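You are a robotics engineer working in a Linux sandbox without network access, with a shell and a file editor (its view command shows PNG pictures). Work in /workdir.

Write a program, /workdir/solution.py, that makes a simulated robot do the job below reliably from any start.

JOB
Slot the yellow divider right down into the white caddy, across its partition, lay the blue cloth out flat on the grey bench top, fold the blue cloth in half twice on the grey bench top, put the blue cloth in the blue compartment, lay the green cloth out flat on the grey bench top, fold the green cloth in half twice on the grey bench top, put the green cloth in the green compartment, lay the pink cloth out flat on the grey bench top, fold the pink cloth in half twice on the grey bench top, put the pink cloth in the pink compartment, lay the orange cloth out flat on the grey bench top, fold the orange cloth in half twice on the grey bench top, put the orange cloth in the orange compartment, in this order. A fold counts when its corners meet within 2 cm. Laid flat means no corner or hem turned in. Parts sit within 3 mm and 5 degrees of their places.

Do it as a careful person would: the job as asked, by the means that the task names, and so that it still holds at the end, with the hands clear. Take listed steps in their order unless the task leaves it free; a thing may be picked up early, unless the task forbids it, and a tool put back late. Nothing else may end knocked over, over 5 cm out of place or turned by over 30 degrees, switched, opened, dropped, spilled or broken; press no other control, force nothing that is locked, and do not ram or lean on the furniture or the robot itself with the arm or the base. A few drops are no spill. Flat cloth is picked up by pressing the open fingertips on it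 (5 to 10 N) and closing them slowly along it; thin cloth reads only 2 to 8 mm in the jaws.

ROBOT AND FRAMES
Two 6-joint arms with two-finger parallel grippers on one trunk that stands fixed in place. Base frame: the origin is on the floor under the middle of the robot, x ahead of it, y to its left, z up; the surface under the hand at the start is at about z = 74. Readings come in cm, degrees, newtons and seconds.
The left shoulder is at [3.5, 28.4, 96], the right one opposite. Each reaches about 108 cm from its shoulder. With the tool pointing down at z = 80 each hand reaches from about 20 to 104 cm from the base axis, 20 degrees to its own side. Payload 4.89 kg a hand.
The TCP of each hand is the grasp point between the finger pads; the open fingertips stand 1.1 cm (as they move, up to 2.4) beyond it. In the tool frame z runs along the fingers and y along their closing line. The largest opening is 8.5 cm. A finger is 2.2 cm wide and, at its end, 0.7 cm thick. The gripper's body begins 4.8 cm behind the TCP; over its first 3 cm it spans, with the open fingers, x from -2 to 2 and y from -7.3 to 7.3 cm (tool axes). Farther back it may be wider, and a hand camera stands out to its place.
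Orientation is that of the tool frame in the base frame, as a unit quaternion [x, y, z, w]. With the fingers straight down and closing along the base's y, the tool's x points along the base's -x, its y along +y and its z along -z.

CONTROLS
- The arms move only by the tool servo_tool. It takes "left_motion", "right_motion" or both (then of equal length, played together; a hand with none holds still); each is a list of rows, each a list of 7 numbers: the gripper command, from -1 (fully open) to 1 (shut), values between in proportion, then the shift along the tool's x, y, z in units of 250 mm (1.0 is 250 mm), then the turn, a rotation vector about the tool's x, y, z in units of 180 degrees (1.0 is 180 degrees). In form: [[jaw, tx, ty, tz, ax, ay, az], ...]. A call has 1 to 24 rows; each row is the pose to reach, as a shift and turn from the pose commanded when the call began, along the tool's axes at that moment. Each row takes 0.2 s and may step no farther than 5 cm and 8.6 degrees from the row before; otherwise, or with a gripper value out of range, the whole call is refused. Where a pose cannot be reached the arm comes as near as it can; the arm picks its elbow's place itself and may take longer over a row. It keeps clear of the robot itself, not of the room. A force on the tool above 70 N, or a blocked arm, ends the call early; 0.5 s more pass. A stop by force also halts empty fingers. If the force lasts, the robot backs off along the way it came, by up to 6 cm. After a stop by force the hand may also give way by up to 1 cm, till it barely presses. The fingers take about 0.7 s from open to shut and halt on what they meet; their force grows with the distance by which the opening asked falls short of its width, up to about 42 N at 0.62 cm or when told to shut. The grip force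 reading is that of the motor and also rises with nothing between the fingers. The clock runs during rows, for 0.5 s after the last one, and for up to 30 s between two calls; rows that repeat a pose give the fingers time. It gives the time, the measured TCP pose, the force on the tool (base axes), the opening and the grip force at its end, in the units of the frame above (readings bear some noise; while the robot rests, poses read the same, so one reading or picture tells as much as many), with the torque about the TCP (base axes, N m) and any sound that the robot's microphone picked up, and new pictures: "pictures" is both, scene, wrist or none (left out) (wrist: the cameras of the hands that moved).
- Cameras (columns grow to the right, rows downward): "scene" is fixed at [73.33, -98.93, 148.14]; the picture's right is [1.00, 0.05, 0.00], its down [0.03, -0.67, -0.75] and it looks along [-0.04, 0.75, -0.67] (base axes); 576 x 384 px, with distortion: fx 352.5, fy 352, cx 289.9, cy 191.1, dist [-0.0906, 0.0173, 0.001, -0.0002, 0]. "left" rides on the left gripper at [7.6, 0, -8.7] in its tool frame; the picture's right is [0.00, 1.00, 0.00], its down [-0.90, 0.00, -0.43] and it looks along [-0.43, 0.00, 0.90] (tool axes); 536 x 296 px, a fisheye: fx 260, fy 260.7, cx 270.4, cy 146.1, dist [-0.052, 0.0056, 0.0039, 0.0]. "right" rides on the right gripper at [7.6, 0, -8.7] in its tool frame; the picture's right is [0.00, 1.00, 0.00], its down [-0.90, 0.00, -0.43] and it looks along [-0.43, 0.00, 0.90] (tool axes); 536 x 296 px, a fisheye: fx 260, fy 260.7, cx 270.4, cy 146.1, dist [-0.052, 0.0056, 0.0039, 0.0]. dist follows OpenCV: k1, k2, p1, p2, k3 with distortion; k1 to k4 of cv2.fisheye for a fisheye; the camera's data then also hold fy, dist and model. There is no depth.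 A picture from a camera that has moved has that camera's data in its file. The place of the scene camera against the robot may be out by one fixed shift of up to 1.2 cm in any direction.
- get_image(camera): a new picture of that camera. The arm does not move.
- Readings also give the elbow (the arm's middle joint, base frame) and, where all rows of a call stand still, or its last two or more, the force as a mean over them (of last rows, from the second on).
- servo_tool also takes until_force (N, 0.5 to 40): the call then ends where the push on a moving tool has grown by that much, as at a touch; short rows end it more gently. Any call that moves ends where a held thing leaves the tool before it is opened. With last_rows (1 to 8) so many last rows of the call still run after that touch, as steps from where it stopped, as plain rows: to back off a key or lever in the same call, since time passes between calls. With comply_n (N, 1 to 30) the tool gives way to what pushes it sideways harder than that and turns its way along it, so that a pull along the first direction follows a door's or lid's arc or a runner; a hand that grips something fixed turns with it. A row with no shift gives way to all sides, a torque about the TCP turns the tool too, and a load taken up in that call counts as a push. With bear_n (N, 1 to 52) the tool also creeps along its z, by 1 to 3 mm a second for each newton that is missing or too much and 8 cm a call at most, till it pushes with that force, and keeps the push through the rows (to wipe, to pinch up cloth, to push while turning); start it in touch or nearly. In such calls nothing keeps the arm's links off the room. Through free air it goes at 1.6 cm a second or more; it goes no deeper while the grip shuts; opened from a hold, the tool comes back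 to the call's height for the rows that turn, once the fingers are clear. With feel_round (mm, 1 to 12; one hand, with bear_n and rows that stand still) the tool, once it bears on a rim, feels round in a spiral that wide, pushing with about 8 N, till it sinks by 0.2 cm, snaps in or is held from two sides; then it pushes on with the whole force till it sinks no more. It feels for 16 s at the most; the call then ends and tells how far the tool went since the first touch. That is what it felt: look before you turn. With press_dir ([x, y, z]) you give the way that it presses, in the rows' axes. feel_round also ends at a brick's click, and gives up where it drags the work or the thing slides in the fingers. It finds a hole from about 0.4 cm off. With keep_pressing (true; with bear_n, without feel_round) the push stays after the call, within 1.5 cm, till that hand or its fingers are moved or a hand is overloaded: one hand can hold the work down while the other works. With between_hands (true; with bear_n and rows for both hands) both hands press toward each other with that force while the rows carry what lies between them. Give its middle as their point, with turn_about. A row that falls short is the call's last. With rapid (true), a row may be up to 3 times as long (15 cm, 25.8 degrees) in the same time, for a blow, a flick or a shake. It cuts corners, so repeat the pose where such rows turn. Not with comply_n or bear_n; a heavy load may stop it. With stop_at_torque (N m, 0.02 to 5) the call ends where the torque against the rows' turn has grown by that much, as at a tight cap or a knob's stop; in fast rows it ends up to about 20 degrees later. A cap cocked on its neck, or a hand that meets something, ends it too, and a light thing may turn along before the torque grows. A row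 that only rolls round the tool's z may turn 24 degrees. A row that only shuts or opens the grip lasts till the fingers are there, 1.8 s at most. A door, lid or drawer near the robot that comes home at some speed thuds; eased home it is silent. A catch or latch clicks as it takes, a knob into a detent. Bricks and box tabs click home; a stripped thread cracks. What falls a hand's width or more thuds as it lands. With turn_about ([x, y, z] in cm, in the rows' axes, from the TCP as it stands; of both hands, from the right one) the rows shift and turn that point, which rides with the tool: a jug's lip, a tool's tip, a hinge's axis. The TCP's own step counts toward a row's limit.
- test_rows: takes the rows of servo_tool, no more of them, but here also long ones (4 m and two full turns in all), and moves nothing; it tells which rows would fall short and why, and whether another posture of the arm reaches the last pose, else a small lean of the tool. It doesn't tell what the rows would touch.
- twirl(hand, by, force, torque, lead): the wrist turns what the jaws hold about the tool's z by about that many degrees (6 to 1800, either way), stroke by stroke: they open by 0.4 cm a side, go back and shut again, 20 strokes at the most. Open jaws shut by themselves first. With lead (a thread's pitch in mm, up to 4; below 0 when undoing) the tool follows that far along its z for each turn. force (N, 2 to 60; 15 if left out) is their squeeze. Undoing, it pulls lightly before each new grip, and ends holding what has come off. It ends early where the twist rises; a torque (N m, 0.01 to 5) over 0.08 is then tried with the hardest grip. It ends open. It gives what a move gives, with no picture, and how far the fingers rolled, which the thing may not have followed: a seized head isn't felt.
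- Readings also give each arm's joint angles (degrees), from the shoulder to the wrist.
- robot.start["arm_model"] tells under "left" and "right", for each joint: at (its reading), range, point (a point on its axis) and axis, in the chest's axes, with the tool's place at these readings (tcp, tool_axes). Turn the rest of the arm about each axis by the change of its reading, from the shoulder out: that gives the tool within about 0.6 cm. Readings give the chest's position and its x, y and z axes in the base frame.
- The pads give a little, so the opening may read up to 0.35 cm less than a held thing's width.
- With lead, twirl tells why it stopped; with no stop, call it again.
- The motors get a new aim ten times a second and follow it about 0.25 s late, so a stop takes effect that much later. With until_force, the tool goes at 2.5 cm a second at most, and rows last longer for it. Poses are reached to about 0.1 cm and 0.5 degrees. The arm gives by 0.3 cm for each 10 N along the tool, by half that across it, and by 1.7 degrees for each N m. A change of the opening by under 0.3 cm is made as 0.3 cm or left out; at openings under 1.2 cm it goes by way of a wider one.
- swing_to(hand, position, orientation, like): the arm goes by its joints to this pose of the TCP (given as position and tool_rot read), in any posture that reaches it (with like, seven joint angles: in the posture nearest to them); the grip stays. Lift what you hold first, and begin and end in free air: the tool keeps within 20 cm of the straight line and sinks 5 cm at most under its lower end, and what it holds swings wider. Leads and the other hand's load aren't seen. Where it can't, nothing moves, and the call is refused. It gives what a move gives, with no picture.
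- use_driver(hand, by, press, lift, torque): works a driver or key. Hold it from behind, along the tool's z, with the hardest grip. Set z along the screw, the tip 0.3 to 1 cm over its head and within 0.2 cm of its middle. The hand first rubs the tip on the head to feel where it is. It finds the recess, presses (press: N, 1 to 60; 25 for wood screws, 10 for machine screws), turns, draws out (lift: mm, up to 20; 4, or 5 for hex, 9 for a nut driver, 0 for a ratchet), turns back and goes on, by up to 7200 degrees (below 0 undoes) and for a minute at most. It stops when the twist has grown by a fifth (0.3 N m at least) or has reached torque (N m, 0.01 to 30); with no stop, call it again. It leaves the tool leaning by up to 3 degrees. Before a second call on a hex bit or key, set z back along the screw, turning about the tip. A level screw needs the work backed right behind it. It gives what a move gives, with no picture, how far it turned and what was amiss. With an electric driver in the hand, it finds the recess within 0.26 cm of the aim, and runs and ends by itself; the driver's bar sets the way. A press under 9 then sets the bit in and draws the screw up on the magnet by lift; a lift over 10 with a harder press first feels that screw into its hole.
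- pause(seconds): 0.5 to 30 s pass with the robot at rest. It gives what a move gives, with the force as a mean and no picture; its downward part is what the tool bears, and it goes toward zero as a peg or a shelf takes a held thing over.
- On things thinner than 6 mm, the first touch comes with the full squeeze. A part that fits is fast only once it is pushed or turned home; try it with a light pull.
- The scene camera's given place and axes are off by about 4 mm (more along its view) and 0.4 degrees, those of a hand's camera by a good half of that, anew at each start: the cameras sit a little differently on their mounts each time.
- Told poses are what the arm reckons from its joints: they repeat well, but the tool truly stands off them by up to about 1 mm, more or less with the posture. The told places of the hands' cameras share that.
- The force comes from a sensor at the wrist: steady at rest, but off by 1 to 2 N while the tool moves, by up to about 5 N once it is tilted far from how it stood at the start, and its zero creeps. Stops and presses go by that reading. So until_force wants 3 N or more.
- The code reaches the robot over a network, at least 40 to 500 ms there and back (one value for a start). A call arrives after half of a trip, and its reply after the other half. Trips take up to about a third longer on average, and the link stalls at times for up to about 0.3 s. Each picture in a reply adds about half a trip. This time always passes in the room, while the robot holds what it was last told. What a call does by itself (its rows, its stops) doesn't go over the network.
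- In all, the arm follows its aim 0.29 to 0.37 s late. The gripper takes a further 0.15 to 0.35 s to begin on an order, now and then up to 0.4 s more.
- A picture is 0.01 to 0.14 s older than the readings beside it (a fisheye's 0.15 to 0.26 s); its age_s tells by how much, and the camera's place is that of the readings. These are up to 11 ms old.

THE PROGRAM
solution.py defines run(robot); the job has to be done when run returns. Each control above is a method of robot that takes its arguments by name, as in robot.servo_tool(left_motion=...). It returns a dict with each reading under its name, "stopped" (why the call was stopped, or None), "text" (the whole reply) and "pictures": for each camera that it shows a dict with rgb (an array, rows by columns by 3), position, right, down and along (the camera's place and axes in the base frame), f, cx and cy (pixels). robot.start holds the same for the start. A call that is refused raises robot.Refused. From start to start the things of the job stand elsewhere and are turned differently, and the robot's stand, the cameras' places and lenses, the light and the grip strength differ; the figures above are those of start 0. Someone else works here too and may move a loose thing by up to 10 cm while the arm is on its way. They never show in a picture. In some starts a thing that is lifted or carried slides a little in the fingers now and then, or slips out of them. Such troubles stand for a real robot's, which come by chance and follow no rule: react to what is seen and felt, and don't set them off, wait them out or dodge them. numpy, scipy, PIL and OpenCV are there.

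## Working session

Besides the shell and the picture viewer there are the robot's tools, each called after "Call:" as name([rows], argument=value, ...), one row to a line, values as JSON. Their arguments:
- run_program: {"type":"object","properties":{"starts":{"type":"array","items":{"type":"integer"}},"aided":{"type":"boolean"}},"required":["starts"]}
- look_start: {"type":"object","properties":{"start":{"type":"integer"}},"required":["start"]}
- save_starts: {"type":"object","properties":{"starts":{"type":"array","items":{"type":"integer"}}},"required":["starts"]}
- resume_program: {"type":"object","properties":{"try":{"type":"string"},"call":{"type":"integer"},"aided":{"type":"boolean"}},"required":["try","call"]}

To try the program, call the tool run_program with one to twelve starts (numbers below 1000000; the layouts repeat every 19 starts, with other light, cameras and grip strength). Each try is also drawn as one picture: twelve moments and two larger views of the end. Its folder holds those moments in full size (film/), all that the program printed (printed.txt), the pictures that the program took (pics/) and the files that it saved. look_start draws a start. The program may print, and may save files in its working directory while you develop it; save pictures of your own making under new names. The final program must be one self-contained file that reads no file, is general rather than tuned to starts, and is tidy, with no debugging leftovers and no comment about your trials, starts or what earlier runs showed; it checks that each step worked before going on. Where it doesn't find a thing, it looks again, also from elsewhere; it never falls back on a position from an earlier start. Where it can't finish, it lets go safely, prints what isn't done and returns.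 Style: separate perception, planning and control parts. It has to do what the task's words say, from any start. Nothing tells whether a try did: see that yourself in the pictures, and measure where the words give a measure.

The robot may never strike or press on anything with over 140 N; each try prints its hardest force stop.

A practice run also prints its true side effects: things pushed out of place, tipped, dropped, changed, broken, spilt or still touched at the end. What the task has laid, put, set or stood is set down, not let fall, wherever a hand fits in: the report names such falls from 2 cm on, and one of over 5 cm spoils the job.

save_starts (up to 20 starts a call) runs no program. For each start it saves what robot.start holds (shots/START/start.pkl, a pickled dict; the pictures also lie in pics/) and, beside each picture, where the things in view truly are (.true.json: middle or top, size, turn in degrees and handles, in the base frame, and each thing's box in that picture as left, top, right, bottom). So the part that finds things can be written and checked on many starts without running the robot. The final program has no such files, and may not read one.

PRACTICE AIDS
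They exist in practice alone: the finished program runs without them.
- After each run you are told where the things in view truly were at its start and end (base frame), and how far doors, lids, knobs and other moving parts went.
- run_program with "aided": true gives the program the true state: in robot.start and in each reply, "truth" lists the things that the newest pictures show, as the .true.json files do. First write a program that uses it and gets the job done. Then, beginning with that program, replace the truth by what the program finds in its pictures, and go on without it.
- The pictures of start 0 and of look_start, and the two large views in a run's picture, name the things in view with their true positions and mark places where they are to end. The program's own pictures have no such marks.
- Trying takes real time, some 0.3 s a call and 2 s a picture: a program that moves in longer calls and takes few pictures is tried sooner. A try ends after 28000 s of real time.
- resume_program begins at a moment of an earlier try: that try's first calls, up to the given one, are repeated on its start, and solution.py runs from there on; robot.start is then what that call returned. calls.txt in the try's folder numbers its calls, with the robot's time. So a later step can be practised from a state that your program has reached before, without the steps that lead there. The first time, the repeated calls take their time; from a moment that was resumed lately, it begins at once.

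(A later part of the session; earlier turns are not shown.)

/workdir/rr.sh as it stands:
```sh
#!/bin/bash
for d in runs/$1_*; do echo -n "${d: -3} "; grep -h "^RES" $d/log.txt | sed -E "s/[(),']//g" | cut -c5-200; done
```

Call:
run_program(starts=[209,229,211,212,213,215,216,218,220,222,226,227], aided=true)

```text
start 209: the program ran to its end; ended at 210 s after 89 calls; force stops 0; side effects: none; picture: runs/037_start209/film.png
truly, at the start (base frame, cm): yellow divider middle [64.0, -21.0, 77.2], turned -90.0 degrees; blue cloth middle [54.8, 20.2, 75.8], its own corners [[59.8, 21.9, 74.1], [52.1, 24.3, 74.1], [45.1, 11.2, 74.3], [65.0, 14.9, 74.1]], 36% lying open; grey bench top top [70.0, -12.7, 74.0], turned -90.0 degrees; blue compartment top [55.6, -33.6, 74.4], turned -90.0 degrees; green cloth middle [74.4, 30.7, 75.7], its own corners [[78.0, 31.1, 74.1], [74.8, 24.8, 74.1], [80.7, 28.3, 77.3], [77.4, 41.4, 74.1]], 24% lying open; green compartment top [55.6, -50.4, 74.4], turned -90.0 degrees; pink cloth middle [86.8, 13.5, 75.4], its own corners [[82.6, 21.9, 74.1], [83.2, 12.2, 74.1], [92.4, 2.2, 74.1], [97.4, 11.3, 74.5]], 29% lying open; pink compartment top [72.4, -33.6, 74.4], turned -90.0 degrees; orange cloth middle [86.2, -12.5, 75.5], its own corners [[84.2, -3.5, 74.1], [90.4, -11.4, 74.1], [91.0, -22.7, 74.5], [74.4, -9.6, 74.1]], 38% lying open; orange compartment top [72.4, -50.4, 74.4], turned -90.0 degrees; white cloth caddy middle [64.0, -42.0, 76.0], turned -90.0 degrees; divider stand middle [64.0, -21.0, 75.1], turned -90.0 degrees
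truly, at the end (base frame, cm): yellow divider middle [64.0, -21.0, 77.2], turned -90.0 degrees; blue cloth middle [53.8, -34.2, 74.8], its own corners [[47.8, -29.6, 75.7], [48.5, -27.6, 74.9], [47.5, -28.2, 74.5], [47.5, -28.7, 75.6]], 27% lying open; grey bench top top [70.0, -12.7, 74.0], turned -90.0 degrees; blue compartment top [55.6, -33.6, 74.4], turned -90.0 degrees; green cloth middle [74.4, 30.7, 75.7], its own corners [[78.0, 31.1, 74.1], [74.8, 24.8, 74.1], [80.7, 28.3, 77.3], [77.4, 41.4, 74.1]], 24% lying open; green compartment top [55.6, -50.4, 74.4], turned -90.0 degrees; pink cloth middle [86.8, 13.5, 75.3], its own corners [[82.6, 21.9, 74.1], [83.2, 12.2, 74.1], [92.4, 2.2, 74.1], [97.4, 11.3, 74.5]], 29% lying open; pink compartment top [72.4, -33.6, 74.4], turned -90.0 degrees; orange cloth middle [86.2, -12.5, 75.5], its own corners [[84.2, -3.5, 74.1], [90.4, -11.4, 74.1], [91.0, -22.7, 74.5], [74.4, -9.6, 74.1]], 38% lying open; orange compartment top [72.4, -50.4, 74.4], turned -90.0 degrees; white cloth caddy middle [64.0, -42.0, 76.0], turned -90.0 degrees; divider stand middle [64.0, -21.0, 75.1], turned -90.0 degrees

start 229: the program ran to its end; ended at 216 s after 80 calls; force stops 0; side effects: none; picture: runs/037_start229/film.png
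truly, at the start (base frame, cm): yellow divider middle [64.0, -16.0, 77.2], turned -90.0 degrees; blue cloth middle [54.8, 25.2, 75.8], its own corners [[59.8, 26.9, 74.1], [52.1, 29.3, 74.1], [45.1, 16.2, 74.3], [65.0, 19.9, 74.1]], 36% lying open; grey bench top top [70.0, -7.7, 74.0], turned -90.0 degrees; blue compartment top [55.6, -28.6, 74.4], turned -90.0 degrees; green cloth middle [74.2, 36.4, 75.7], its own corners [[77.2, 35.9, 74.1], [71.4, 27.7, 76.2], [79.7, 33.1, 78.0], [76.8, 47.6, 74.1]], 25% lying open; green compartment top [55.6, -45.4, 74.4], turned -90.0 degrees; pink cloth middle [90.0, 17.8, 75.4], its own corners [[85.2, 23.8, 74.1], [84.4, 16.0, 74.1], [97.6, 8.1, 74.1], [98.3, 11.3, 74.2]], 26% lying open; pink compartment top [72.4, -28.6, 74.4], turned -90.0 degrees; orange cloth middle [86.2, -7.5, 75.5], its own corners [[84.2, 1.5, 74.1], [90.4, -6.4, 74.1], [91.0, -17.7, 74.5], [74.4, -4.6, 74.1]], 38% lying open; orange compartment top [72.4, -45.4, 74.4], turned -90.0 degrees; divider stand middle [64.0, -16.0, 75.1], turned -90.0 degrees; white cloth caddy middle [64.0, -37.0, 76.0], turned -90.0 degrees
truly, at the end (base frame, cm): yellow divider middle [64.0, -15.9, 77.2], turned -90.0 degrees; blue cloth middle [55.4, -27.9, 74.8], its own corners [[49.8, -22.2, 76.1], [49.8, -21.9, 74.5], [48.9, -22.2, 74.5], [49.0, -22.4, 76.0]], 26% lying open; grey bench top top [70.0, -7.7, 74.0], turned -90.0 degrees; blue compartment top [55.6, -28.6, 74.4], turned -90.0 degrees; green cloth middle [74.2, 36.4, 75.7], its own corners [[77.2, 35.9, 74.1], [71.4, 27.7, 76.2], [79.7, 33.1, 78.0], [76.8, 47.6, 74.1]], 25% lying open; green compartment top [55.6, -45.4, 74.4], turned -90.0 degrees; pink cloth middle [90.0, 17.8, 75.4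], its own corners [[85.2, 23.8, 74.1], [84.4, 16.0, 74.1], [97.6, 8.1, 74.1], [98.3, 11.3, 74.2]], 26% lying open; pink compartment top [72.4, -28.6, 74.4], turned -90.0 degrees; orange cloth middle [86.2, -7.5, 75.5], its own corners [[84.2, 1.5, 74.1], [90.4, -6.4, 74.1], [91.0, -17.7, 74.5], [74.4, -4.6, 74.1]], 38% lying open; orange compartment top [72.4, -45.4, 74.4], turned -90.0 degrees; white cloth caddy middle [64.0, -37.0, 76.0], turned -90.0 degrees; divider stand middle [64.0, -16.0, 75.1], turned -90.0 degrees

start 211: the program ran to its end; ended at 204 s after 83 calls; force stops 0; side effects: none; picture: runs/037_start211/film.png
truly, at the start (base frame, cm): yellow divider middle [59.0, -21.0, 77.2], turned -90.0 degrees; blue cloth middle [49.8, 20.2, 75.8], its own corners [[54.8, 21.9, 74.1], [47.1, 24.3, 74.1], [40.1, 11.2, 74.3], [60.0, 14.9, 74.1]], 36% lying open; grey bench top top [65.0, -12.7, 74.0], turned -90.0 degrees; blue compartment top [50.6, -33.6, 74.4], turned -90.0 degrees; green cloth middle [69.5, 30.8, 75.8], its own corners [[71.9, 30.5, 74.1], [69.9, 24.2, 74.3], [74.8, 31.1, 78.0], [73.6, 40.7, 74.1]], 22% lying open; green compartment top [50.6, -50.4, 74.4], turned -90.0 degrees; pink cloth middle [82.7, 11.2, 75.4], its own corners [[78.9, 18.0, 74.1], [79.5, 10.2, 74.1], [89.2, -0.3, 74.1], [80.2, 9.1, 75.0]], 22% lying open; pink compartment top [67.4, -33.6, 74.4], turned -90.0 degrees; orange cloth middle [81.2, -12.5, 75.5], its own corners [[79.2, -3.5, 74.1], [85.4, -11.4, 74.1], [86.0, -22.7, 74.5], [69.4, -9.6, 74.1]], 38% lying open; orange compartment top [67.4, -50.4, 74.4], turned -90.0 degrees; divider stand middle [59.0, -21.0, 75.1], turned -90.0 degrees; white cloth caddy middle [59.0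, -42.0, 76.0], turned -90.0 degrees
truly, at the end (base frame, cm): yellow divider middle [59.0, -20.9, 77.2], turned -90.0 degrees; blue cloth middle [49.8, -32.0, 74.9], its own corners [[43.9, -27.3, 75.7], [44.2, -25.6, 75.5], [42.9, -26.3, 75.0], [43.5, -27.0, 75.7]], 26% lying open; grey bench top top [65.0, -12.7, 74.0], turned -90.0 degrees; blue compartment top [50.6, -33.6, 74.4], turned -90.0 degrees; green cloth middle [69.5, 30.8, 75.8], its own corners [[71.9, 30.5, 74.1], [69.9, 24.2, 74.3], [74.8, 31.1, 78.0], [73.6, 40.7, 74.1]], 22% lying open; green compartment top [50.6, -50.4, 74.4], turned -90.0 degrees; pink cloth middle [82.7, 11.2, 75.4], its own corners [[78.9, 18.0, 74.1], [79.5, 10.2, 74.1], [89.2, -0.3, 74.1], [80.2, 9.1, 75.0]], 22% lying open; pink compartment top [67.4, -33.6, 74.4], turned -90.0 degrees; orange cloth middle [81.2, -12.5, 75.5], its own corners [[79.2, -3.5, 74.1], [85.4, -11.4, 74.1], [86.0, -22.7, 74.5], [69.4, -9.6, 74.1]], 38% lying open; orange compartment top [67.4, -50.4, 74.4], turned -90.0 degrees; white cloth caddy middle [59.0, -42.0, 76.0], turned -90.0 degrees; divider stand middle [59.0, -21.0, 75.1], turned -90.0 degrees

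start 212: the program ran to its end; ended at 195 s after 79 calls; force stops 0; side effects: none; picture: runs/037_start212/film.png
truly, at the start (base frame, cm): yellow divider middle [49.0, -21.0, 77.2], turned -90.0 degrees; blue cloth middle [39.7, 20.2, 75.8], its own corners [[44.8, 21.9, 74.1], [37.1, 24.3, 74.1], [30.1, 11.2, 74.3], [50.0, 14.9, 74.1]], 36% lying open; grey bench top top [55.0, -12.7, 74.0], turned -90.0 degrees; blue compartment top [40.6, -33.6, 74.4], turned -90.0 degrees; green cloth middle [60.5, 28.4, 75.6], its own corners [[64.4, 20.8, 74.1], [68.2, 32.6, 75.7], [51.0, 37.6, 74.1], [49.9, 19.9, 76.7]], 46% lying open; green compartment top [40.6, -50.4, 74.4], turned -90.0 degrees; pink cloth middle [67.0, 11.4, 75.5], its own corners [[63.3, 19.5, 74.1], [63.6, 12.1, 74.1], [72.3, -0.1, 74.1], [75.3, 4.7, 74.8]], 24% lying open; pink compartment top [57.4, -33.6, 74.4], turned -90.0 degrees; orange cloth middle [71.2, -12.5, 75.5], its own corners [[69.2, -3.4, 74.1], [75.4, -11.4, 74.1], [76.0, -22.7, 74.5], [59.4, -9.6, 74.1]], 38% lying open; orange compartment top [57.4, -50.4, 74.4], turned -90.0 degrees; white cloth caddy middle [49.0, -42.0, 76.0], turned -90.0 degrees; divider stand middle [49.0, -21.0, 75.1], turned -90.0 degrees
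truly, at the end (base frame, cm): yellow divider middle [49.0, -21.0, 77.2], turned -90.0 degrees; blue cloth middle [39.6, -33.9, 75.1], its own corners [[45.4, -40.3, 75.5], [42.9, -37.0, 74.6], [45.8, -40.1, 74.5], [45.7, -40.0, 75.3]], 26% lying open; grey bench top top [55.0, -12.7, 74.0], turned -90.0 degrees; blue compartment top [40.6, -33.6, 74.4], turned -90.0 degrees; green cloth middle [60.5, 28.4, 75.6], its own corners [[64.4, 20.8, 74.1], [68.2, 32.6, 75.7], [51.0, 37.6, 74.1], [49.9, 19.9, 76.8]], 46% lying open; green compartment top [40.6, -50.4, 74.4], turned -90.0 degrees; pink cloth middle [67.0, 11.3, 75.3], its own corners [[63.3, 19.5, 74.1], [63.6, 12.1, 74.1], [72.2, -0.1, 74.1], [74.5, 3.5, 75.0]], 24% lying open; pink compartment top [57.4, -33.6, 74.4], turned -90.0 degrees; orange cloth middle [71.2, -12.5, 75.5], its own corners [[69.2, -3.3, 74.1], [75.4, -11.4, 74.1], [76.0, -22.7, 74.5], [59.4, -9.6, 74.1]], 38% lying open; orange compartment top [57.4, -50.4, 74.4], turned -90.0 degrees; white cloth caddy middle [49.0, -42.0, 76.0], turned -90.0 degrees; divider stand middle [49.0, -21.0, 75.1], turned -90.0 degrees

start 213: the program ran to its end; ended at 173 s after 78 calls; force stops 0; side effects: none; picture: runs/037_start213/film.png
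truly, at the start (base frame, cm): yellow divider middle [54.0, -21.0, 77.2], turned -90.0 degrees; blue cloth middle [44.7, 20.2, 75.8], its own corners [[49.8, 21.9, 74.1], [42.1, 24.3, 74.1], [35.1, 11.2, 74.3], [55.0, 14.9, 74.1]], 36% lying open; grey bench top top [60.0, -12.7, 74.0], turned -90.0 degrees; blue compartment top [45.6, -33.6, 74.4], turned -90.0 degrees; green cloth middle [64.0, 30.7, 75.8], its own corners [[67.1, 31.2, 74.1], [64.9, 24.2, 74.1], [69.5, 27.5, 77.5], [69.0, 39.3, 74.1]], 23% lying open; green compartment top [45.6, -50.4, 74.4], turned -90.0 degrees; pink cloth middle [78.2, 12.8, 75.4], its own corners [[73.9, 19.5, 74.1], [71.7, 11.4, 74.1], [84.6, 2.1, 74.1], [87.1, 7.4, 74.5]], 29% lying open; pink compartment top [62.4, -33.6, 74.4], turned -90.0 degrees; orange cloth middle [76.2, -12.5, 75.5], its own corners [[74.2, -3.4, 74.1], [80.4, -11.4, 74.1], [81.0, -22.7, 74.5], [64.4, -9.6, 74.1]], 38% lying open; orange compartment top [62.4, -50.4, 74.4], turned -90.0 degrees; white cloth caddy middle [54.0, -42.0, 76.0], turned -90.0 degrees; divider stand middle [54.0, -21.0, 75.1], turned -90.0 degrees
truly, at the end (base frame, cm): yellow divider middle [54.0, -21.0, 77.2], turned -90.0 degrees; blue cloth middle [46.7, -32.9, 74.9], its own corners [[39.4, -27.2, 75.4], [42.0, -26.8, 74.9], [41.5, -26.7, 75.0], [39.5, -28.1, 75.2]], 28% lying open; grey bench top top [60.0, -12.7, 74.0], turned -90.0 degrees; blue compartment top [45.6, -33.6, 74.4], turned -90.0 degrees; green cloth middle [64.0, 30.7, 75.8], its own corners [[67.1, 31.2, 74.1], [64.9, 24.2, 74.1], [69.5, 27.5, 77.5], [69.0, 39.3, 74.1]], 23% lying open; green compartment top [45.6, -50.4, 74.4], turned -90.0 degrees; pink cloth middle [78.3, 12.8, 75.3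], its own corners [[73.9, 19.5, 74.1], [71.6, 11.5, 74.1], [84.6, 2.1, 74.1], [87.2, 7.4, 74.5]], 29% lying open; pink compartment top [62.4, -33.6, 74.4], turned -90.0 degrees; orange cloth middle [76.2, -12.5, 75.5], its own corners [[74.2, -3.4, 74.1], [80.4, -11.4, 74.1], [81.0, -22.7, 74.5], [64.4, -9.6, 74.1]], 38% lying open; orange compartment top [62.4, -50.4, 74.4], turned -90.0 degrees; white cloth caddy middle [54.0, -42.0, 76.0], turned -90.0 degrees; divider stand middle [54.0, -21.0, 75.1], turned -90.0 degrees

start 215: the program ran to its end; ended at 202 s after 85 calls; force stops 0; side effects: none; picture: runs/037_start215/film.png
truly, at the start (base frame, cm): yellow divider middle [64.0, -11.0, 77.2], turned -90.0 degrees; blue cloth middle [54.8, 30.2, 75.8], its own corners [[59.8, 31.9, 74.1], [52.1, 34.3, 74.1], [45.1, 21.2, 74.3], [65.0, 24.9, 74.1]], 36% lying open; grey bench top top [70.0, -2.7, 74.0], turned -90.0 degrees; blue compartment top [55.6, -23.6, 74.4], turned -90.0 degrees; green cloth middle [74.6, 41.8, 75.8], its own corners [[77.4, 41.0, 74.1], [74.8, 34.7, 75.9], [80.1, 39.5, 77.0], [76.5, 53.4, 74.1]], 23% lying open; green compartment top [55.6, -40.4, 74.4], turned -90.0 degrees; pink cloth middle [87.3, 23.2, 75.5], its own corners [[83.5, 29.7, 74.1], [82.3, 21.4, 74.1], [92.1, 11.0, 74.1], [97.1, 23.5, 74.5]], 30% lying open; pink compartment top [72.4, -23.6, 74.4], turned -90.0 degrees; orange cloth middle [86.2, -2.5, 75.5], its own corners [[84.2, 6.5, 74.1], [90.4, -1.4, 74.1], [91.0, -12.7, 74.5], [74.4, 0.4, 74.1]], 38% lying open; orange compartment top [72.4, -40.4, 74.4], turned -90.0 degrees; divider stand middle [64.0, -11.0, 75.1], turned -90.0 degrees; white cloth caddy middle [64.0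, -32.0, 76.0], turned -90.0 degrees
truly, at the end (base frame, cm): yellow divider middle [64.0, -10.9, 77.2], turned -90.0 degrees; blue cloth middle [55.9, -22.6, 75.0], its own corners [[48.6, -16.9, 75.9], [51.4, -16.9, 74.8], [50.9, -16.8, 75.1], [48.5, -16.7, 75.5]], 28% lying open; grey bench top top [70.0, -2.7, 74.0], turned -90.0 degrees; blue compartment top [55.6, -23.6, 74.4], turned -90.0 degrees; green cloth middle [74.6, 41.8, 75.8], its own corners [[77.4, 41.0, 74.1], [74.8, 34.7, 75.9], [80.1, 39.5, 77.0], [76.5, 53.4, 74.1]], 23% lying open; green compartment top [55.6, -40.4, 74.4], turned -90.0 degrees; pink cloth middle [87.3, 23.2, 75.5], its own corners [[83.5, 29.7, 74.1], [82.3, 21.4, 74.1], [92.1, 11.0, 74.1], [97.1, 23.5, 74.5]], 30% lying open; pink compartment top [72.4, -23.6, 74.4], turned -90.0 degrees; orange cloth middle [86.2, -2.5, 75.5], its own corners [[84.2, 6.6, 74.1], [90.4, -1.4, 74.1], [91.0, -12.7, 74.5], [74.4, 0.4, 74.1]], 38% lying open; orange compartment top [72.4, -40.4, 74.4], turned -90.0 degrees; white cloth caddy middle [64.0, -32.0, 76.0], turned -90.0 degrees; divider stand middle [64.0, -11.0, 75.1], turned -90.0 degrees

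start 216: the program ran to its end; ended at 193 s after 83 calls; force stops 0; side effects: none; picture: runs/037_start216/film.png
truly, at the start (base frame, cm): yellow divider middle [69.0, -21.0, 77.2], turned -90.0 degrees; blue cloth middle [59.8, 20.2, 75.8], its own corners [[64.8, 21.9, 74.1], [57.1, 24.3, 74.1], [50.1, 11.2, 74.3], [70.0, 14.9, 74.1]], 36% lying open; grey bench top top [75.0, -12.7, 74.0], turned -90.0 degrees; blue compartment top [60.6, -33.6, 74.4], turned -90.0 degrees; green cloth middle [78.9, 31.6, 75.9], its own corners [[82.5, 31.7, 74.1], [79.4, 25.6, 77.6], [84.2, 27.3, 76.5], [82.5, 41.9, 74.1]], 23% lying open; green compartment top [60.6, -50.4, 74.4], turned -90.0 degrees; pink cloth middle [89.5, 9.6, 75.3], its own corners [[85.5, 15.8, 74.3], [85.7, 7.3, 74.1], [94.9, -1.4, 74.1], [100.4, 7.4, 74.3]], 29% lying open; pink compartment top [77.4, -33.6, 74.4], turned -90.0 degrees; orange cloth middle [91.2, -12.5, 75.5], its own corners [[89.2, -3.5, 74.1], [95.4, -11.4, 74.1], [96.0, -22.7, 74.5], [79.4, -9.6, 74.1]], 38% lying open; orange compartment top [77.4, -50.4, 74.4], turned -90.0 degrees; white cloth caddy middle [69.0, -42.0, 76.0], turned -90.0 degrees; divider stand middle [69.0, -21.0, 75.1], turned -90.0 degrees
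truly, at the end (base frame, cm): yellow divider middle [69.0, -21.0, 77.2], turned -90.0 degrees; blue cloth middle [59.6, -35.2, 74.9], its own corners [[53.5, -29.8, 76.5], [55.1, -28.7, 74.5], [54.6, -28.8, 74.5], [53.9, -29.0, 75.7]], 26% lying open; grey bench top top [75.0, -12.7, 74.0], turned -90.0 degrees; blue compartment top [60.6, -33.6, 74.4], turned -90.0 degrees; green cloth middle [78.9, 31.6, 75.9], its own corners [[82.5, 31.7, 74.1], [79.4, 25.6, 77.6], [84.2, 27.3, 76.5], [82.5, 41.9, 74.1]], 23% lying open; green compartment top [60.6, -50.4, 74.4], turned -90.0 degrees; pink cloth middle [89.5, 9.6, 75.3], its own corners [[85.5, 15.8, 74.3], [85.7, 7.3, 74.1], [94.9, -1.4, 74.1], [100.4, 7.4, 74.3]], 29% lying open; pink compartment top [77.4, -33.6, 74.4], turned -90.0 degrees; orange cloth middle [91.2, -12.5, 75.5], its own corners [[89.2, -3.4, 74.1], [95.4, -11.4, 74.1], [96.0, -22.7, 74.5], [79.4, -9.6, 74.1]], 38% lying open; orange compartment top [77.4, -50.4, 74.4], turned -90.0 degrees; white cloth caddy middle [69.0, -42.0, 76.0], turned -90.0 degrees; divider stand middle [69.0, -21.0, 75.1], turned -90.0 degrees

start 218: the program ran to its end; ended at 191 s after 79 calls; force stops 0; side effects: none; picture: runs/037_start218/film.png
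truly, at the start (base frame, cm): yellow divider middle [54.0, -16.0, 77.2], turned -90.0 degrees; blue cloth middle [44.8, 25.2, 75.8], its own corners [[49.8, 26.9, 74.1], [42.1, 29.3, 74.1], [35.1, 16.2, 74.3], [55.0, 19.9, 74.1]], 36% lying open; grey bench top top [60.0, -7.7, 74.0], turned -90.0 degrees; blue compartment top [45.6, -28.6, 74.4], turned -90.0 degrees; green cloth middle [63.8, 36.5, 75.6], its own corners [[67.5, 36.3, 74.1], [65.3, 29.6, 74.3], [69.4, 35.0, 77.9], [67.6, 46.0, 74.1]], 23% lying open; green compartment top [45.6, -45.4, 74.4], turned -90.0 degrees; pink cloth middle [76.7, 16.8, 75.6], its own corners [[73.0, 23.8, 74.1], [71.7, 15.9, 74.1], [82.7, 5.8, 74.1], [85.5, 11.7, 75.4]], 24% lying open; pink compartment top [62.4, -28.6, 74.4], turned -90.0 degrees; orange cloth middle [76.2, -7.5, 75.5], its own corners [[74.2, 1.5, 74.1], [80.4, -6.4, 74.1], [81.0, -17.7, 74.5], [64.4, -4.6, 74.1]], 38% lying open; orange compartment top [62.4, -45.4, 74.4], turned -90.0 degrees; white cloth caddy middle [54.0, -37.0, 76.0], turned -90.0 degrees; divider stand middle [54.0, -16.0, 75.1], turned -90.0 degrees
truly, at the end (base frame, cm): yellow divider middle [54.0, -16.0, 77.2], turned -90.0 degrees; blue cloth middle [44.7, -28.2, 74.8], its own corners [[39.1, -34.4, 75.9], [38.1, -32.9, 74.6], [38.5, -34.1, 74.5], [39.0, -34.9, 75.7]], 27% lying open; grey bench top top [60.0, -7.7, 74.0], turned -90.0 degrees; blue compartment top [45.6, -28.6, 74.4], turned -90.0 degrees; green cloth middle [63.8, 36.5, 75.6], its own corners [[67.5, 36.3, 74.1], [65.3, 29.6, 74.3], [69.4, 35.0, 77.9], [67.6, 46.0, 74.1]], 23% lying open; green compartment top [45.6, -45.4, 74.4], turned -90.0 degrees; pink cloth middle [76.8, 16.9, 75.5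], its own corners [[73.0, 23.8, 74.1], [72.1, 16.0, 74.1], [82.7, 5.8, 74.1], [85.6, 11.7, 75.3]], 24% lying open; pink compartment top [62.4, -28.6, 74.4], turned -90.0 degrees; orange cloth middle [76.2, -7.5, 75.5], its own corners [[74.2, 1.5, 74.1], [80.4, -6.4, 74.1], [81.0, -17.7, 74.5], [64.4, -4.6, 74.1]], 38% lying open; orange compartment top [62.4, -45.4, 74.4], turned -90.0 degrees; divider stand middle [54.0, -16.0, 75.1], turned -90.0 degrees; white cloth caddy middle [54.0, -37.0, 76.0], turned -90.0 degrees

start 220: the program ran to its end; ended at 188 s after 79 calls; force stops 0; side effects: none; picture: runs/037_start220/film.png
truly, at the start (base frame, cm): yellow divider middle [64.0, -26.0, 77.2], turned -90.0 degrees; blue cloth middle [54.7, 15.2, 75.8], its own corners [[59.8, 16.9, 74.1], [52.1, 19.4, 74.1], [45.1, 6.2, 74.3], [65.0, 9.9, 74.1]], 36% lying open; grey bench top top [70.0, -17.7, 74.0], turned -90.0 degrees; blue compartment top [55.6, -38.6, 74.4], turned -90.0 degrees; green cloth middle [74.5, 26.7, 75.8], its own corners [[77.3, 26.2, 74.1], [75.3, 19.3, 74.4], [79.8, 23.8, 78.0], [75.1, 38.8, 74.1]], 23% lying open; green compartment top [55.6, -55.4, 74.4], turned -90.0 degrees; pink cloth middle [85.3, 7.6, 75.2], its own corners [[81.3, 14.0, 74.1], [80.4, 6.9, 74.1], [90.2, -4.0, 74.1], [94.1, 2.7, 75.3]], 25% lying open; pink compartment top [72.4, -38.6, 74.4], turned -90.0 degrees; orange cloth middle [86.2, -17.5, 75.5], its own corners [[84.2, -8.4, 74.1], [90.4, -16.4, 74.1], [91.0, -27.7, 74.5], [74.4, -14.6, 74.1]], 38% lying open; orange compartment top [72.4, -55.4, 74.4], turned -90.0 degrees; divider stand middle [64.0, -26.0, 75.1], turned -90.0 degrees; white cloth caddy middle [64.0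, -47.0, 76.0], turned -90.0 degrees
truly, at the end (base frame, cm): yellow divider middle [64.0, -25.9, 77.2], turned -90.0 degrees; blue cloth middle [55.9, -37.4, 75.0], its own corners [[50.2, -31.2, 76.0], [50.7, -31.2, 74.5], [50.3, -31.2, 74.6], [49.9, -31.1, 75.7]], 25% lying open; grey bench top top [70.0, -17.7, 74.0], turned -90.0 degrees; blue compartment top [55.6, -38.6, 74.4], turned -90.0 degrees; green cloth middle [74.5, 26.7, 75.8], its own corners [[77.3, 26.2, 74.1], [75.3, 19.3, 74.4], [79.8, 23.8, 78.0], [75.1, 38.8, 74.1]], 23% lying open; green compartment top [55.6, -55.4, 74.4], turned -90.0 degrees; pink cloth middle [85.3, 7.6, 75.2], its own corners [[81.3, 14.0, 74.1], [80.3, 7.0, 74.1], [90.2, -4.0, 74.1], [94.1, 2.6, 75.3]], 25% lying open; pink compartment top [72.4, -38.6, 74.4], turned -90.0 degrees; orange cloth middle [86.2, -17.5, 75.5], its own corners [[84.2, -8.4, 74.1], [90.4, -16.4, 74.1], [91.0, -27.7, 74.5], [74.4, -14.6, 74.1]], 38% lying open; orange compartment top [72.4, -55.4, 74.4], turned -90.0 degrees; white cloth caddy middle [64.0, -47.0, 76.0], turned -90.0 degrees; divider stand middle [64.0, -26.0, 75.1], turned -90.0 degrees

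start 222: the program ran to its end; ended at 217 s after 79 calls; force stops 0; side effects: none; picture: runs/037_start222/film.png
truly, at the start (base frame, cm): yellow divider middle [69.0, -16.0, 77.2], turned -90.0 degrees; blue cloth middle [59.7, 25.2, 75.8], its own corners [[64.8, 26.9, 74.1], [57.1, 29.4, 74.1], [50.1, 16.2, 74.3], [70.0, 19.9, 74.1]], 36% lying open; grey bench top top [75.0, -7.7, 74.0], turned -90.0 degrees; blue compartment top [60.6, -28.6, 74.4], turned -90.0 degrees; green cloth middle [78.7, 36.3, 75.7], its own corners [[82.2, 36.0, 74.1], [80.5, 29.7, 74.4], [83.6, 34.7, 79.4], [82.6, 47.0, 74.1]], 27% lying open; green compartment top [60.6, -45.4, 74.4], turned -90.0 degrees; pink cloth middle [92.3, 18.5, 75.3], its own corners [[86.2, 22.8, 74.3], [85.2, 16.6, 74.1], [100.9, 10.0, 74.1], [101.8, 12.9, 74.2]], 27% lying open; pink compartment top [77.4, -28.6, 74.4], turned -90.0 degrees; orange cloth middle [91.2, -7.5, 75.5], its own corners [[89.2, 1.6, 74.1], [95.4, -6.4, 74.1], [96.0, -17.7, 74.5], [79.4, -4.6, 74.1]], 38% lying open; orange compartment top [77.4, -45.4, 74.4], turned -90.0 degrees; white cloth caddy middle [69.0, -37.0, 76.0], turned -90.0 degrees; divider stand middle [69.0, -16.0, 75.1], turned -90.0 degrees
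truly, at the end (base frame, cm): yellow divider middle [69.0, -16.0, 77.2], turned -90.0 degrees; blue cloth middle [60.6, -27.5, 74.8], its own corners [[55.0, -21.8, 76.1], [55.1, -21.4, 74.6], [53.6, -22.1, 74.5], [54.0, -21.8, 75.7]], 27% lying open; grey bench top top [75.0, -7.7, 74.0], turned -90.0 degrees; blue compartment top [60.6, -28.6, 74.4], turned -90.0 degrees; green cloth middle [78.7, 36.3, 75.7], its own corners [[82.2, 36.0, 74.1], [80.5, 29.7, 74.4], [83.6, 34.7, 79.4], [82.6, 47.0, 74.1]], 27% lying open; green compartment top [60.6, -45.4, 74.4], turned -90.0 degrees; pink cloth middle [92.3, 18.5, 75.3], its own corners [[86.2, 22.8, 74.3], [85.2, 16.6, 74.1], [100.9, 10.0, 74.1], [101.8, 12.9, 74.2]], 27% lying open; pink compartment top [77.4, -28.6, 74.4], turned -90.0 degrees; orange cloth middle [91.2, -7.5, 75.5], its own corners [[89.2, 1.6, 74.1], [95.4, -6.4, 74.1], [96.0, -17.7, 74.5], [79.4, -4.6, 74.1]], 38% lying open; orange compartment top [77.4, -45.4, 74.4], turned -90.0 degrees; white cloth caddy middle [69.0, -37.0, 76.0], turned -90.0 degrees; divider stand middle [69.0, -16.0, 75.1], turned -90.0 degrees

start 226: the program ran to its end; ended at 149 s after 62 calls; force stops 0; side effects: cloth green is still touched; picture: runs/037_start226/film.png
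truly, at the start (base frame, cm): yellow divider middle [54.0, -26.0, 77.2], turned -90.0 degrees; blue cloth middle [44.8, 15.2, 75.8], its own corners [[49.8, 16.9, 74.1], [42.1, 19.3, 74.1], [35.1, 6.2, 74.3], [55.0, 9.9, 74.1]], 36% lying open; grey bench top top [60.0, -17.7, 74.0], turned -90.0 degrees; blue compartment top [45.6, -38.6, 74.4], turned -90.0 degrees; green cloth middle [70.9, 23.4, 75.6], its own corners [[75.9, 22.5, 74.1], [68.7, 16.3, 74.1], [75.5, 20.4, 76.1], [79.1, 30.3, 74.1]], 25% lying open; green compartment top [45.6, -55.4, 74.4], turned -90.0 degrees; pink cloth middle [74.9, 4.0, 75.2], its own corners [[70.5, 10.0, 74.2], [66.8, 4.4, 74.1], [80.3, -7.6, 74.3], [82.1, -4.0, 74.2]], 28% lying open; pink compartment top [62.4, -38.6, 74.4], turned -90.0 degrees; orange cloth middle [76.2, -17.5, 75.5], its own corners [[74.2, -8.5, 74.1], [80.4, -16.4, 74.1], [81.0, -27.7, 74.5], [64.4, -14.6, 74.1]], 38% lying open; orange compartment top [62.4, -55.4, 74.4], turned -90.0 degrees; white cloth caddy middle [54.0, -47.0, 76.0], turned -90.0 degrees; divider stand middle [54.0, -26.0, 75.1], turned -90.0 degrees
truly, at the end (base frame, cm): yellow divider middle [54.0, -26.0, 77.2], turned -90.0 degrees; blue cloth middle [50.1, 17.1, 74.3], its own corners [[38.0, 4.7, 75.8], [57.8, 4.9, 74.9], [61.1, 29.0, 75.2], [38.9, 30.1, 75.0]], 86% lying open; grey bench top top [60.0, -17.7, 74.0], turned -90.0 degrees; blue compartment top [45.6, -38.6, 74.4], turned -90.0 degrees; green cloth middle [70.9, 23.4, 75.6], its own corners [[75.9, 22.4, 74.1], [68.8, 16.3, 74.1], [75.6, 20.5, 76.1], [79.1, 30.3, 74.1]], 25% lying open; green compartment top [45.6, -55.4, 74.4], turned -90.0 degrees; pink cloth middle [75.0, 4.0, 75.1], its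 own corners [[70.5, 10.0, 74.2], [67.2, 4.2, 74.1], [80.3, -7.6, 74.3], [82.1, -4.1, 74.2]], 28% lying open; pink compartment top [62.4, -38.6, 74.4], turned -90.0 degrees; orange cloth middle [76.2, -17.5, 75.5], its own corners [[74.2, -8.5, 74.1], [80.4, -16.4, 74.1], [81.0, -27.7, 74.5], [64.4, -14.6, 74.1]], 38% lying open; orange compartment top [62.4, -55.4, 74.4], turned -90.0 degrees; divider stand middle [54.0, -26.0, 75.1], turned -90.0 degrees

start 227: the program ran to its end; ended at 191 s after 82 calls; force stops 0; side effects: none; picture: runs/037_start227/film.png
truly, at the start (base frame, cm): yellow divider middle [69.0, -31.0, 77.2], turned -90.0 degrees; blue cloth middle [59.8, 10.2, 75.8], its own corners [[64.8, 11.9, 74.1], [57.1, 14.4, 74.1], [50.1, 1.2, 74.3], [70.0, 4.9, 74.1]], 36% lying open; grey bench top top [75.0, -22.7, 74.0], turned -90.0 degrees; blue compartment top [60.6, -43.6, 74.4], turned -90.0 degrees; green cloth middle [78.9, 21.3, 75.7], its own corners [[82.6, 21.0, 74.1], [79.7, 14.3, 74.1], [84.7, 22.3, 79.0], [82.0, 32.5, 74.1]], 26% lying open; green compartment top [60.6, -60.4, 74.4], turned -90.0 degrees; pink cloth middle [90.8, 3.2, 75.5], its own corners [[84.7, 9.0, 74.5], [80.3, 3.9, 74.1], [98.4, -5.8, 74.1], [101.1, 4.2, 74.3]], 35% lying open; pink compartment top [77.4, -43.6, 74.4], turned -90.0 degrees; orange cloth middle [91.2, -22.5, 75.5], its own corners [[89.2, -13.4, 74.1], [95.4, -21.4, 74.1], [96.0, -32.7, 74.5], [79.5, -19.6, 74.1]], 38% lying open; orange compartment top [77.4, -60.4, 74.4], turned -90.0 degrees; divider stand middle [69.0, -31.0, 75.1], turned -90.0 degrees; white cloth caddy middle [69.0, -52.0, 76.0], turned -90.0 degrees
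truly, at the end (base frame, cm): yellow divider middle [69.0, -31.0, 77.2], turned -90.0 degrees; blue cloth middle [60.5, -43.6, 74.9], its own corners [[54.5, -49.8, 74.5], [56.5, -49.8, 75.0], [54.7, -49.7, 76.0], [54.1, -49.5, 74.7]], 27% lying open; grey bench top top [75.0, -22.7, 74.0], turned -90.0 degrees; blue compartment top [60.6, -43.6, 74.4], turned -90.0 degrees; green cloth middle [78.9, 21.3, 75.7], its own corners [[82.6, 21.0, 74.1], [79.7, 14.3, 74.1], [84.7, 22.3, 79.0], [82.0, 32.5, 74.1]], 26% lying open; green compartment top [60.6, -60.4, 74.4], turned -90.0 degrees; pink cloth middle [90.8, 3.2, 75.5], its own corners [[84.7, 9.0, 74.5], [80.3, 3.9, 74.1], [98.4, -5.8, 74.1], [101.1, 4.2, 74.3]], 35% lying open; pink compartment top [77.4, -43.6, 74.4], turned -90.0 degrees; orange cloth middle [91.2, -22.5, 75.5], its own corners [[89.2, -13.4, 74.1], [95.4, -21.4, 74.1], [96.0, -32.7, 74.5], [79.5, -19.6, 74.1]], 38% lying open; orange compartment top [77.4, -60.4, 74.4], turned -90.0 degrees; white cloth caddy middle [69.0, -52.0, 76.0], turned -90.0 degrees; divider stand middle [69.0, -31.0, 75.1], turned -90.0 degrees
```

```bash
cd /workdir && ./rr.sh 037 | cut -c1-130
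```

```text
209 F 67 T40 w-135 0.81/0.41 M 1.6 2.2 [-1.3 -0.3 0.3][0.3 0.4 0.3] z[1.7 1.4 0.2 0.1] E-0.3 top 1.8
    dd 72 M 1.6 1.7 [-1.3 -0.1 0.3][0.3 0.4 0.3] z[1.1 1.2 0.3 0.1] E-0.3 top 1.4
    K 79 0.41 M 1.6 1.7  2.7 89 M 2.1 2.3 [0.8 1.1 1.0][-1.9 -1.0 -0.5] z[1.7 1.6 0.5 0.9] 2.2
211 F 61 T40 w-152 0.36/0.41 M 1.0 1.5 [-0.4 0.3 -0.2][-0.5 -0.5 0.4] z[1.7 1.5 0.5 0.4] E-0.1 top 2.0
    dd 66 M 1.0 1.4 [-0.3 0.5 -0.1][-0.4 -0.5 0.3] z[1.3 1.3 0.4 0.2] E0.0 top 2.0
    M 73 0.65 M 1.7 1.7  2.9 83 M 1.7 1.7 [0.5 0.8 1.4][-1.7 -1.3 -0.6] z[1.7 1.7 1.0 1.5] 2.6
212 F 56 T40 w-30 0.44/0.35 M 1.1 2.0 [-0.8 -0.2 0.3][0.2 -0.3 0.2] z[1.8 1.7 0.2 0.1] E-0.0 top 1.9
    d 61 M 0.8 1.5 [-0.7 -0.3 -0.2][0.3 -0.1 0.1] z[1.4 1.2 0.2 0.1] E-0.4 top 1.6
    K 68 0.35 M 4.3 4.3  2.8 79 M 4.2 4.2 [2.6 2.9 3.0][3.2 2.9 3.0] z[1.5 1.3 0.5 0.6] 2.6
213 F 56 T40 w-152 0.36/0.32 M 2.0 2.1 [1.2 1.6 -0.1][0.1 -0.7 0.3] z[1.5 1.2 0.5 0.2] E-0.0 top 2.9
    dd 61 M 1.8 2.0 [1.2 1.7 0.1][0.3 -0.7 0.0] z[1.6 1.1 0.4 0.3] E-0.1 top 1.6
    K 68 0.36 M 2.9 2.9  2.0 78 M 2.8 2.8 [2.6 2.6 0.5][-0.2 -1.1 0.1] z[1.4 1.2 1.0 0.9] 2.0
215 F 63 T40 w-151 0.32/0.32 M 3.6 3.7 [2.8 3.6 0.4][-0.7 -0.7 0.2] z[1.6 1.4 0.7 0.5] E0.3 top 1.7
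    d 68 M 2.7 2.9 [2.5 2.7 0.2][-0.2 0.0 0.2] z[1.5 1.3 0.5 0.3] E0.6 top 1.7
    M 75 0.64 M 2.8 3.0  2.6 85 M 2.9 3.0 [2.8 2.9 0.5][0.0 0.2 0.1] z[1.9 1.5 1.1 0.8] 2.5
216 F 61 T40 w-151 0.36/0.65 M 0.9 1.6 [0.5 0.9 0.2][-0.2 -0.3 0.3] z[1.6 1.4 0.2 0.1] E-0.3 top 1.9
    dd 66 M 0.7 1.7 [0.3 0.7 0.1][0.3 0.0 0.3] z[1.7 1.4 0.2 0.1] E-0.3 top 1.9
    K 73 0.4 M 1.0 2.1  2.7 83 M 1.9 2.8 [1.6 1.2 0.5][-1.0 -0.3 -0.1] z[2.5 1.7 0.5 0.5] 2.8
218 F 56 T40 w-150 0.44/0.44 M 0.5 1.7 [0.1 0.4 0.2][-0.4 -0.0 0.1] z[1.7 1.7 0.2 0.1] E-0.2 top 1.9
    d 61 M 0.9 1.6 [-0.4 0.5 0.3][-0.3 -0.1 0.1] z[1.6 1.4 0.2 0.1] E-0.2 top 1.7
    K 69 0.56 M 2.1 2.3  2.2 79 M 2.2 2.5 [1.5 2.0 1.2][-1.0 -0.9 -0.4] z[1.9 1.7 0.5 0.6] 2.2
220 F 57 T40 w-150 0.92/0.48 M 0.8 1.7 [-0.0 0.7 0.0][0.4 0.4 0.1] z[1.7 1.5 0.2 0.1] E-0.3 top 1.9
    dd 62 M 1.0 1.4 [0.1 0.8 0.1][0.4 0.6 0.3] z[1.4 1.1 0.2 0.1] E-0.3 top 1.9
    M 69 0.64 M 0.8 1.7  2.8 79 M 0.8 1.6 [0.5 0.8 0.4][0.0 0.1 0.0] z[2.0 1.7 0.6 0.5] 2.3
222 F 57 T40 w-150 0.40/0.20 M 1.2 2.4 [-1.0 0.0 0.2][0.1 0.4 0.5] z[2.1 1.7 0.1 0.1] E-0.4 top 2.1
    d 62 M 1.3 2.0 [-1.0 0.2 0.3][0.3 0.5 0.5] z[1.7 1.4 0.2 0.1] E-0.4 top 1.8
    K 69 0.4 M 1.7 2.1  2.1 79 M 1.7 2.1 [0.1 1.1 1.4][-0.4 -0.5 -0.8] z[2.1 1.7 0.5 0.6] 2.1
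226   File "solution.py" line 1683 in lay_flat     raise Trouble"it would not lie flat" <run_path>.Trouble: it would not lie flat 
227 F 59 T40 w150 0.36/0.36 M 2.0 2.2 [-2.0 -0.3 -0.2][-0.3 0.7 0.6] z[0.7 1.7 0.2 0.1] E-0.3 top 1.9
    d 64 M 2.7 2.7 [-2.7 -1.1 -0.3][0.1 1.3 0.7] z[0.6 1.4 0.2 0.1] E0.3 top 1.8
    M 71 0.67 M 2.7 2.7  5.2 82 M 2.4 2.4 [-2.0 -0.2 0.4][0.1 -0.1 -0.3] z[1.0 2.0 0.7 0.5] 2.3
229 F 58 T40 w-150 0.39/0.60 M 0.9 1.9 [-0.5 0.2 0.4][0.3 0.0 -0.0] z[1.9 1.8 0.3 0.1] E-0.3 top 1.9
    d 63 M 1.0 1.6 [-0.5 0.4 0.4][0.3 0.0 0.0] z[1.6 1.5 0.3 0.1] E0.1 top 1.8
    K 70 0.44 M 1.3 2.1  2.2 80 M 0.9 1.8 [-0.0 0.8 0.9][-0.3 -0.5 -0.3] z[2.1 2.0 0.5 0.5] 2.1
```

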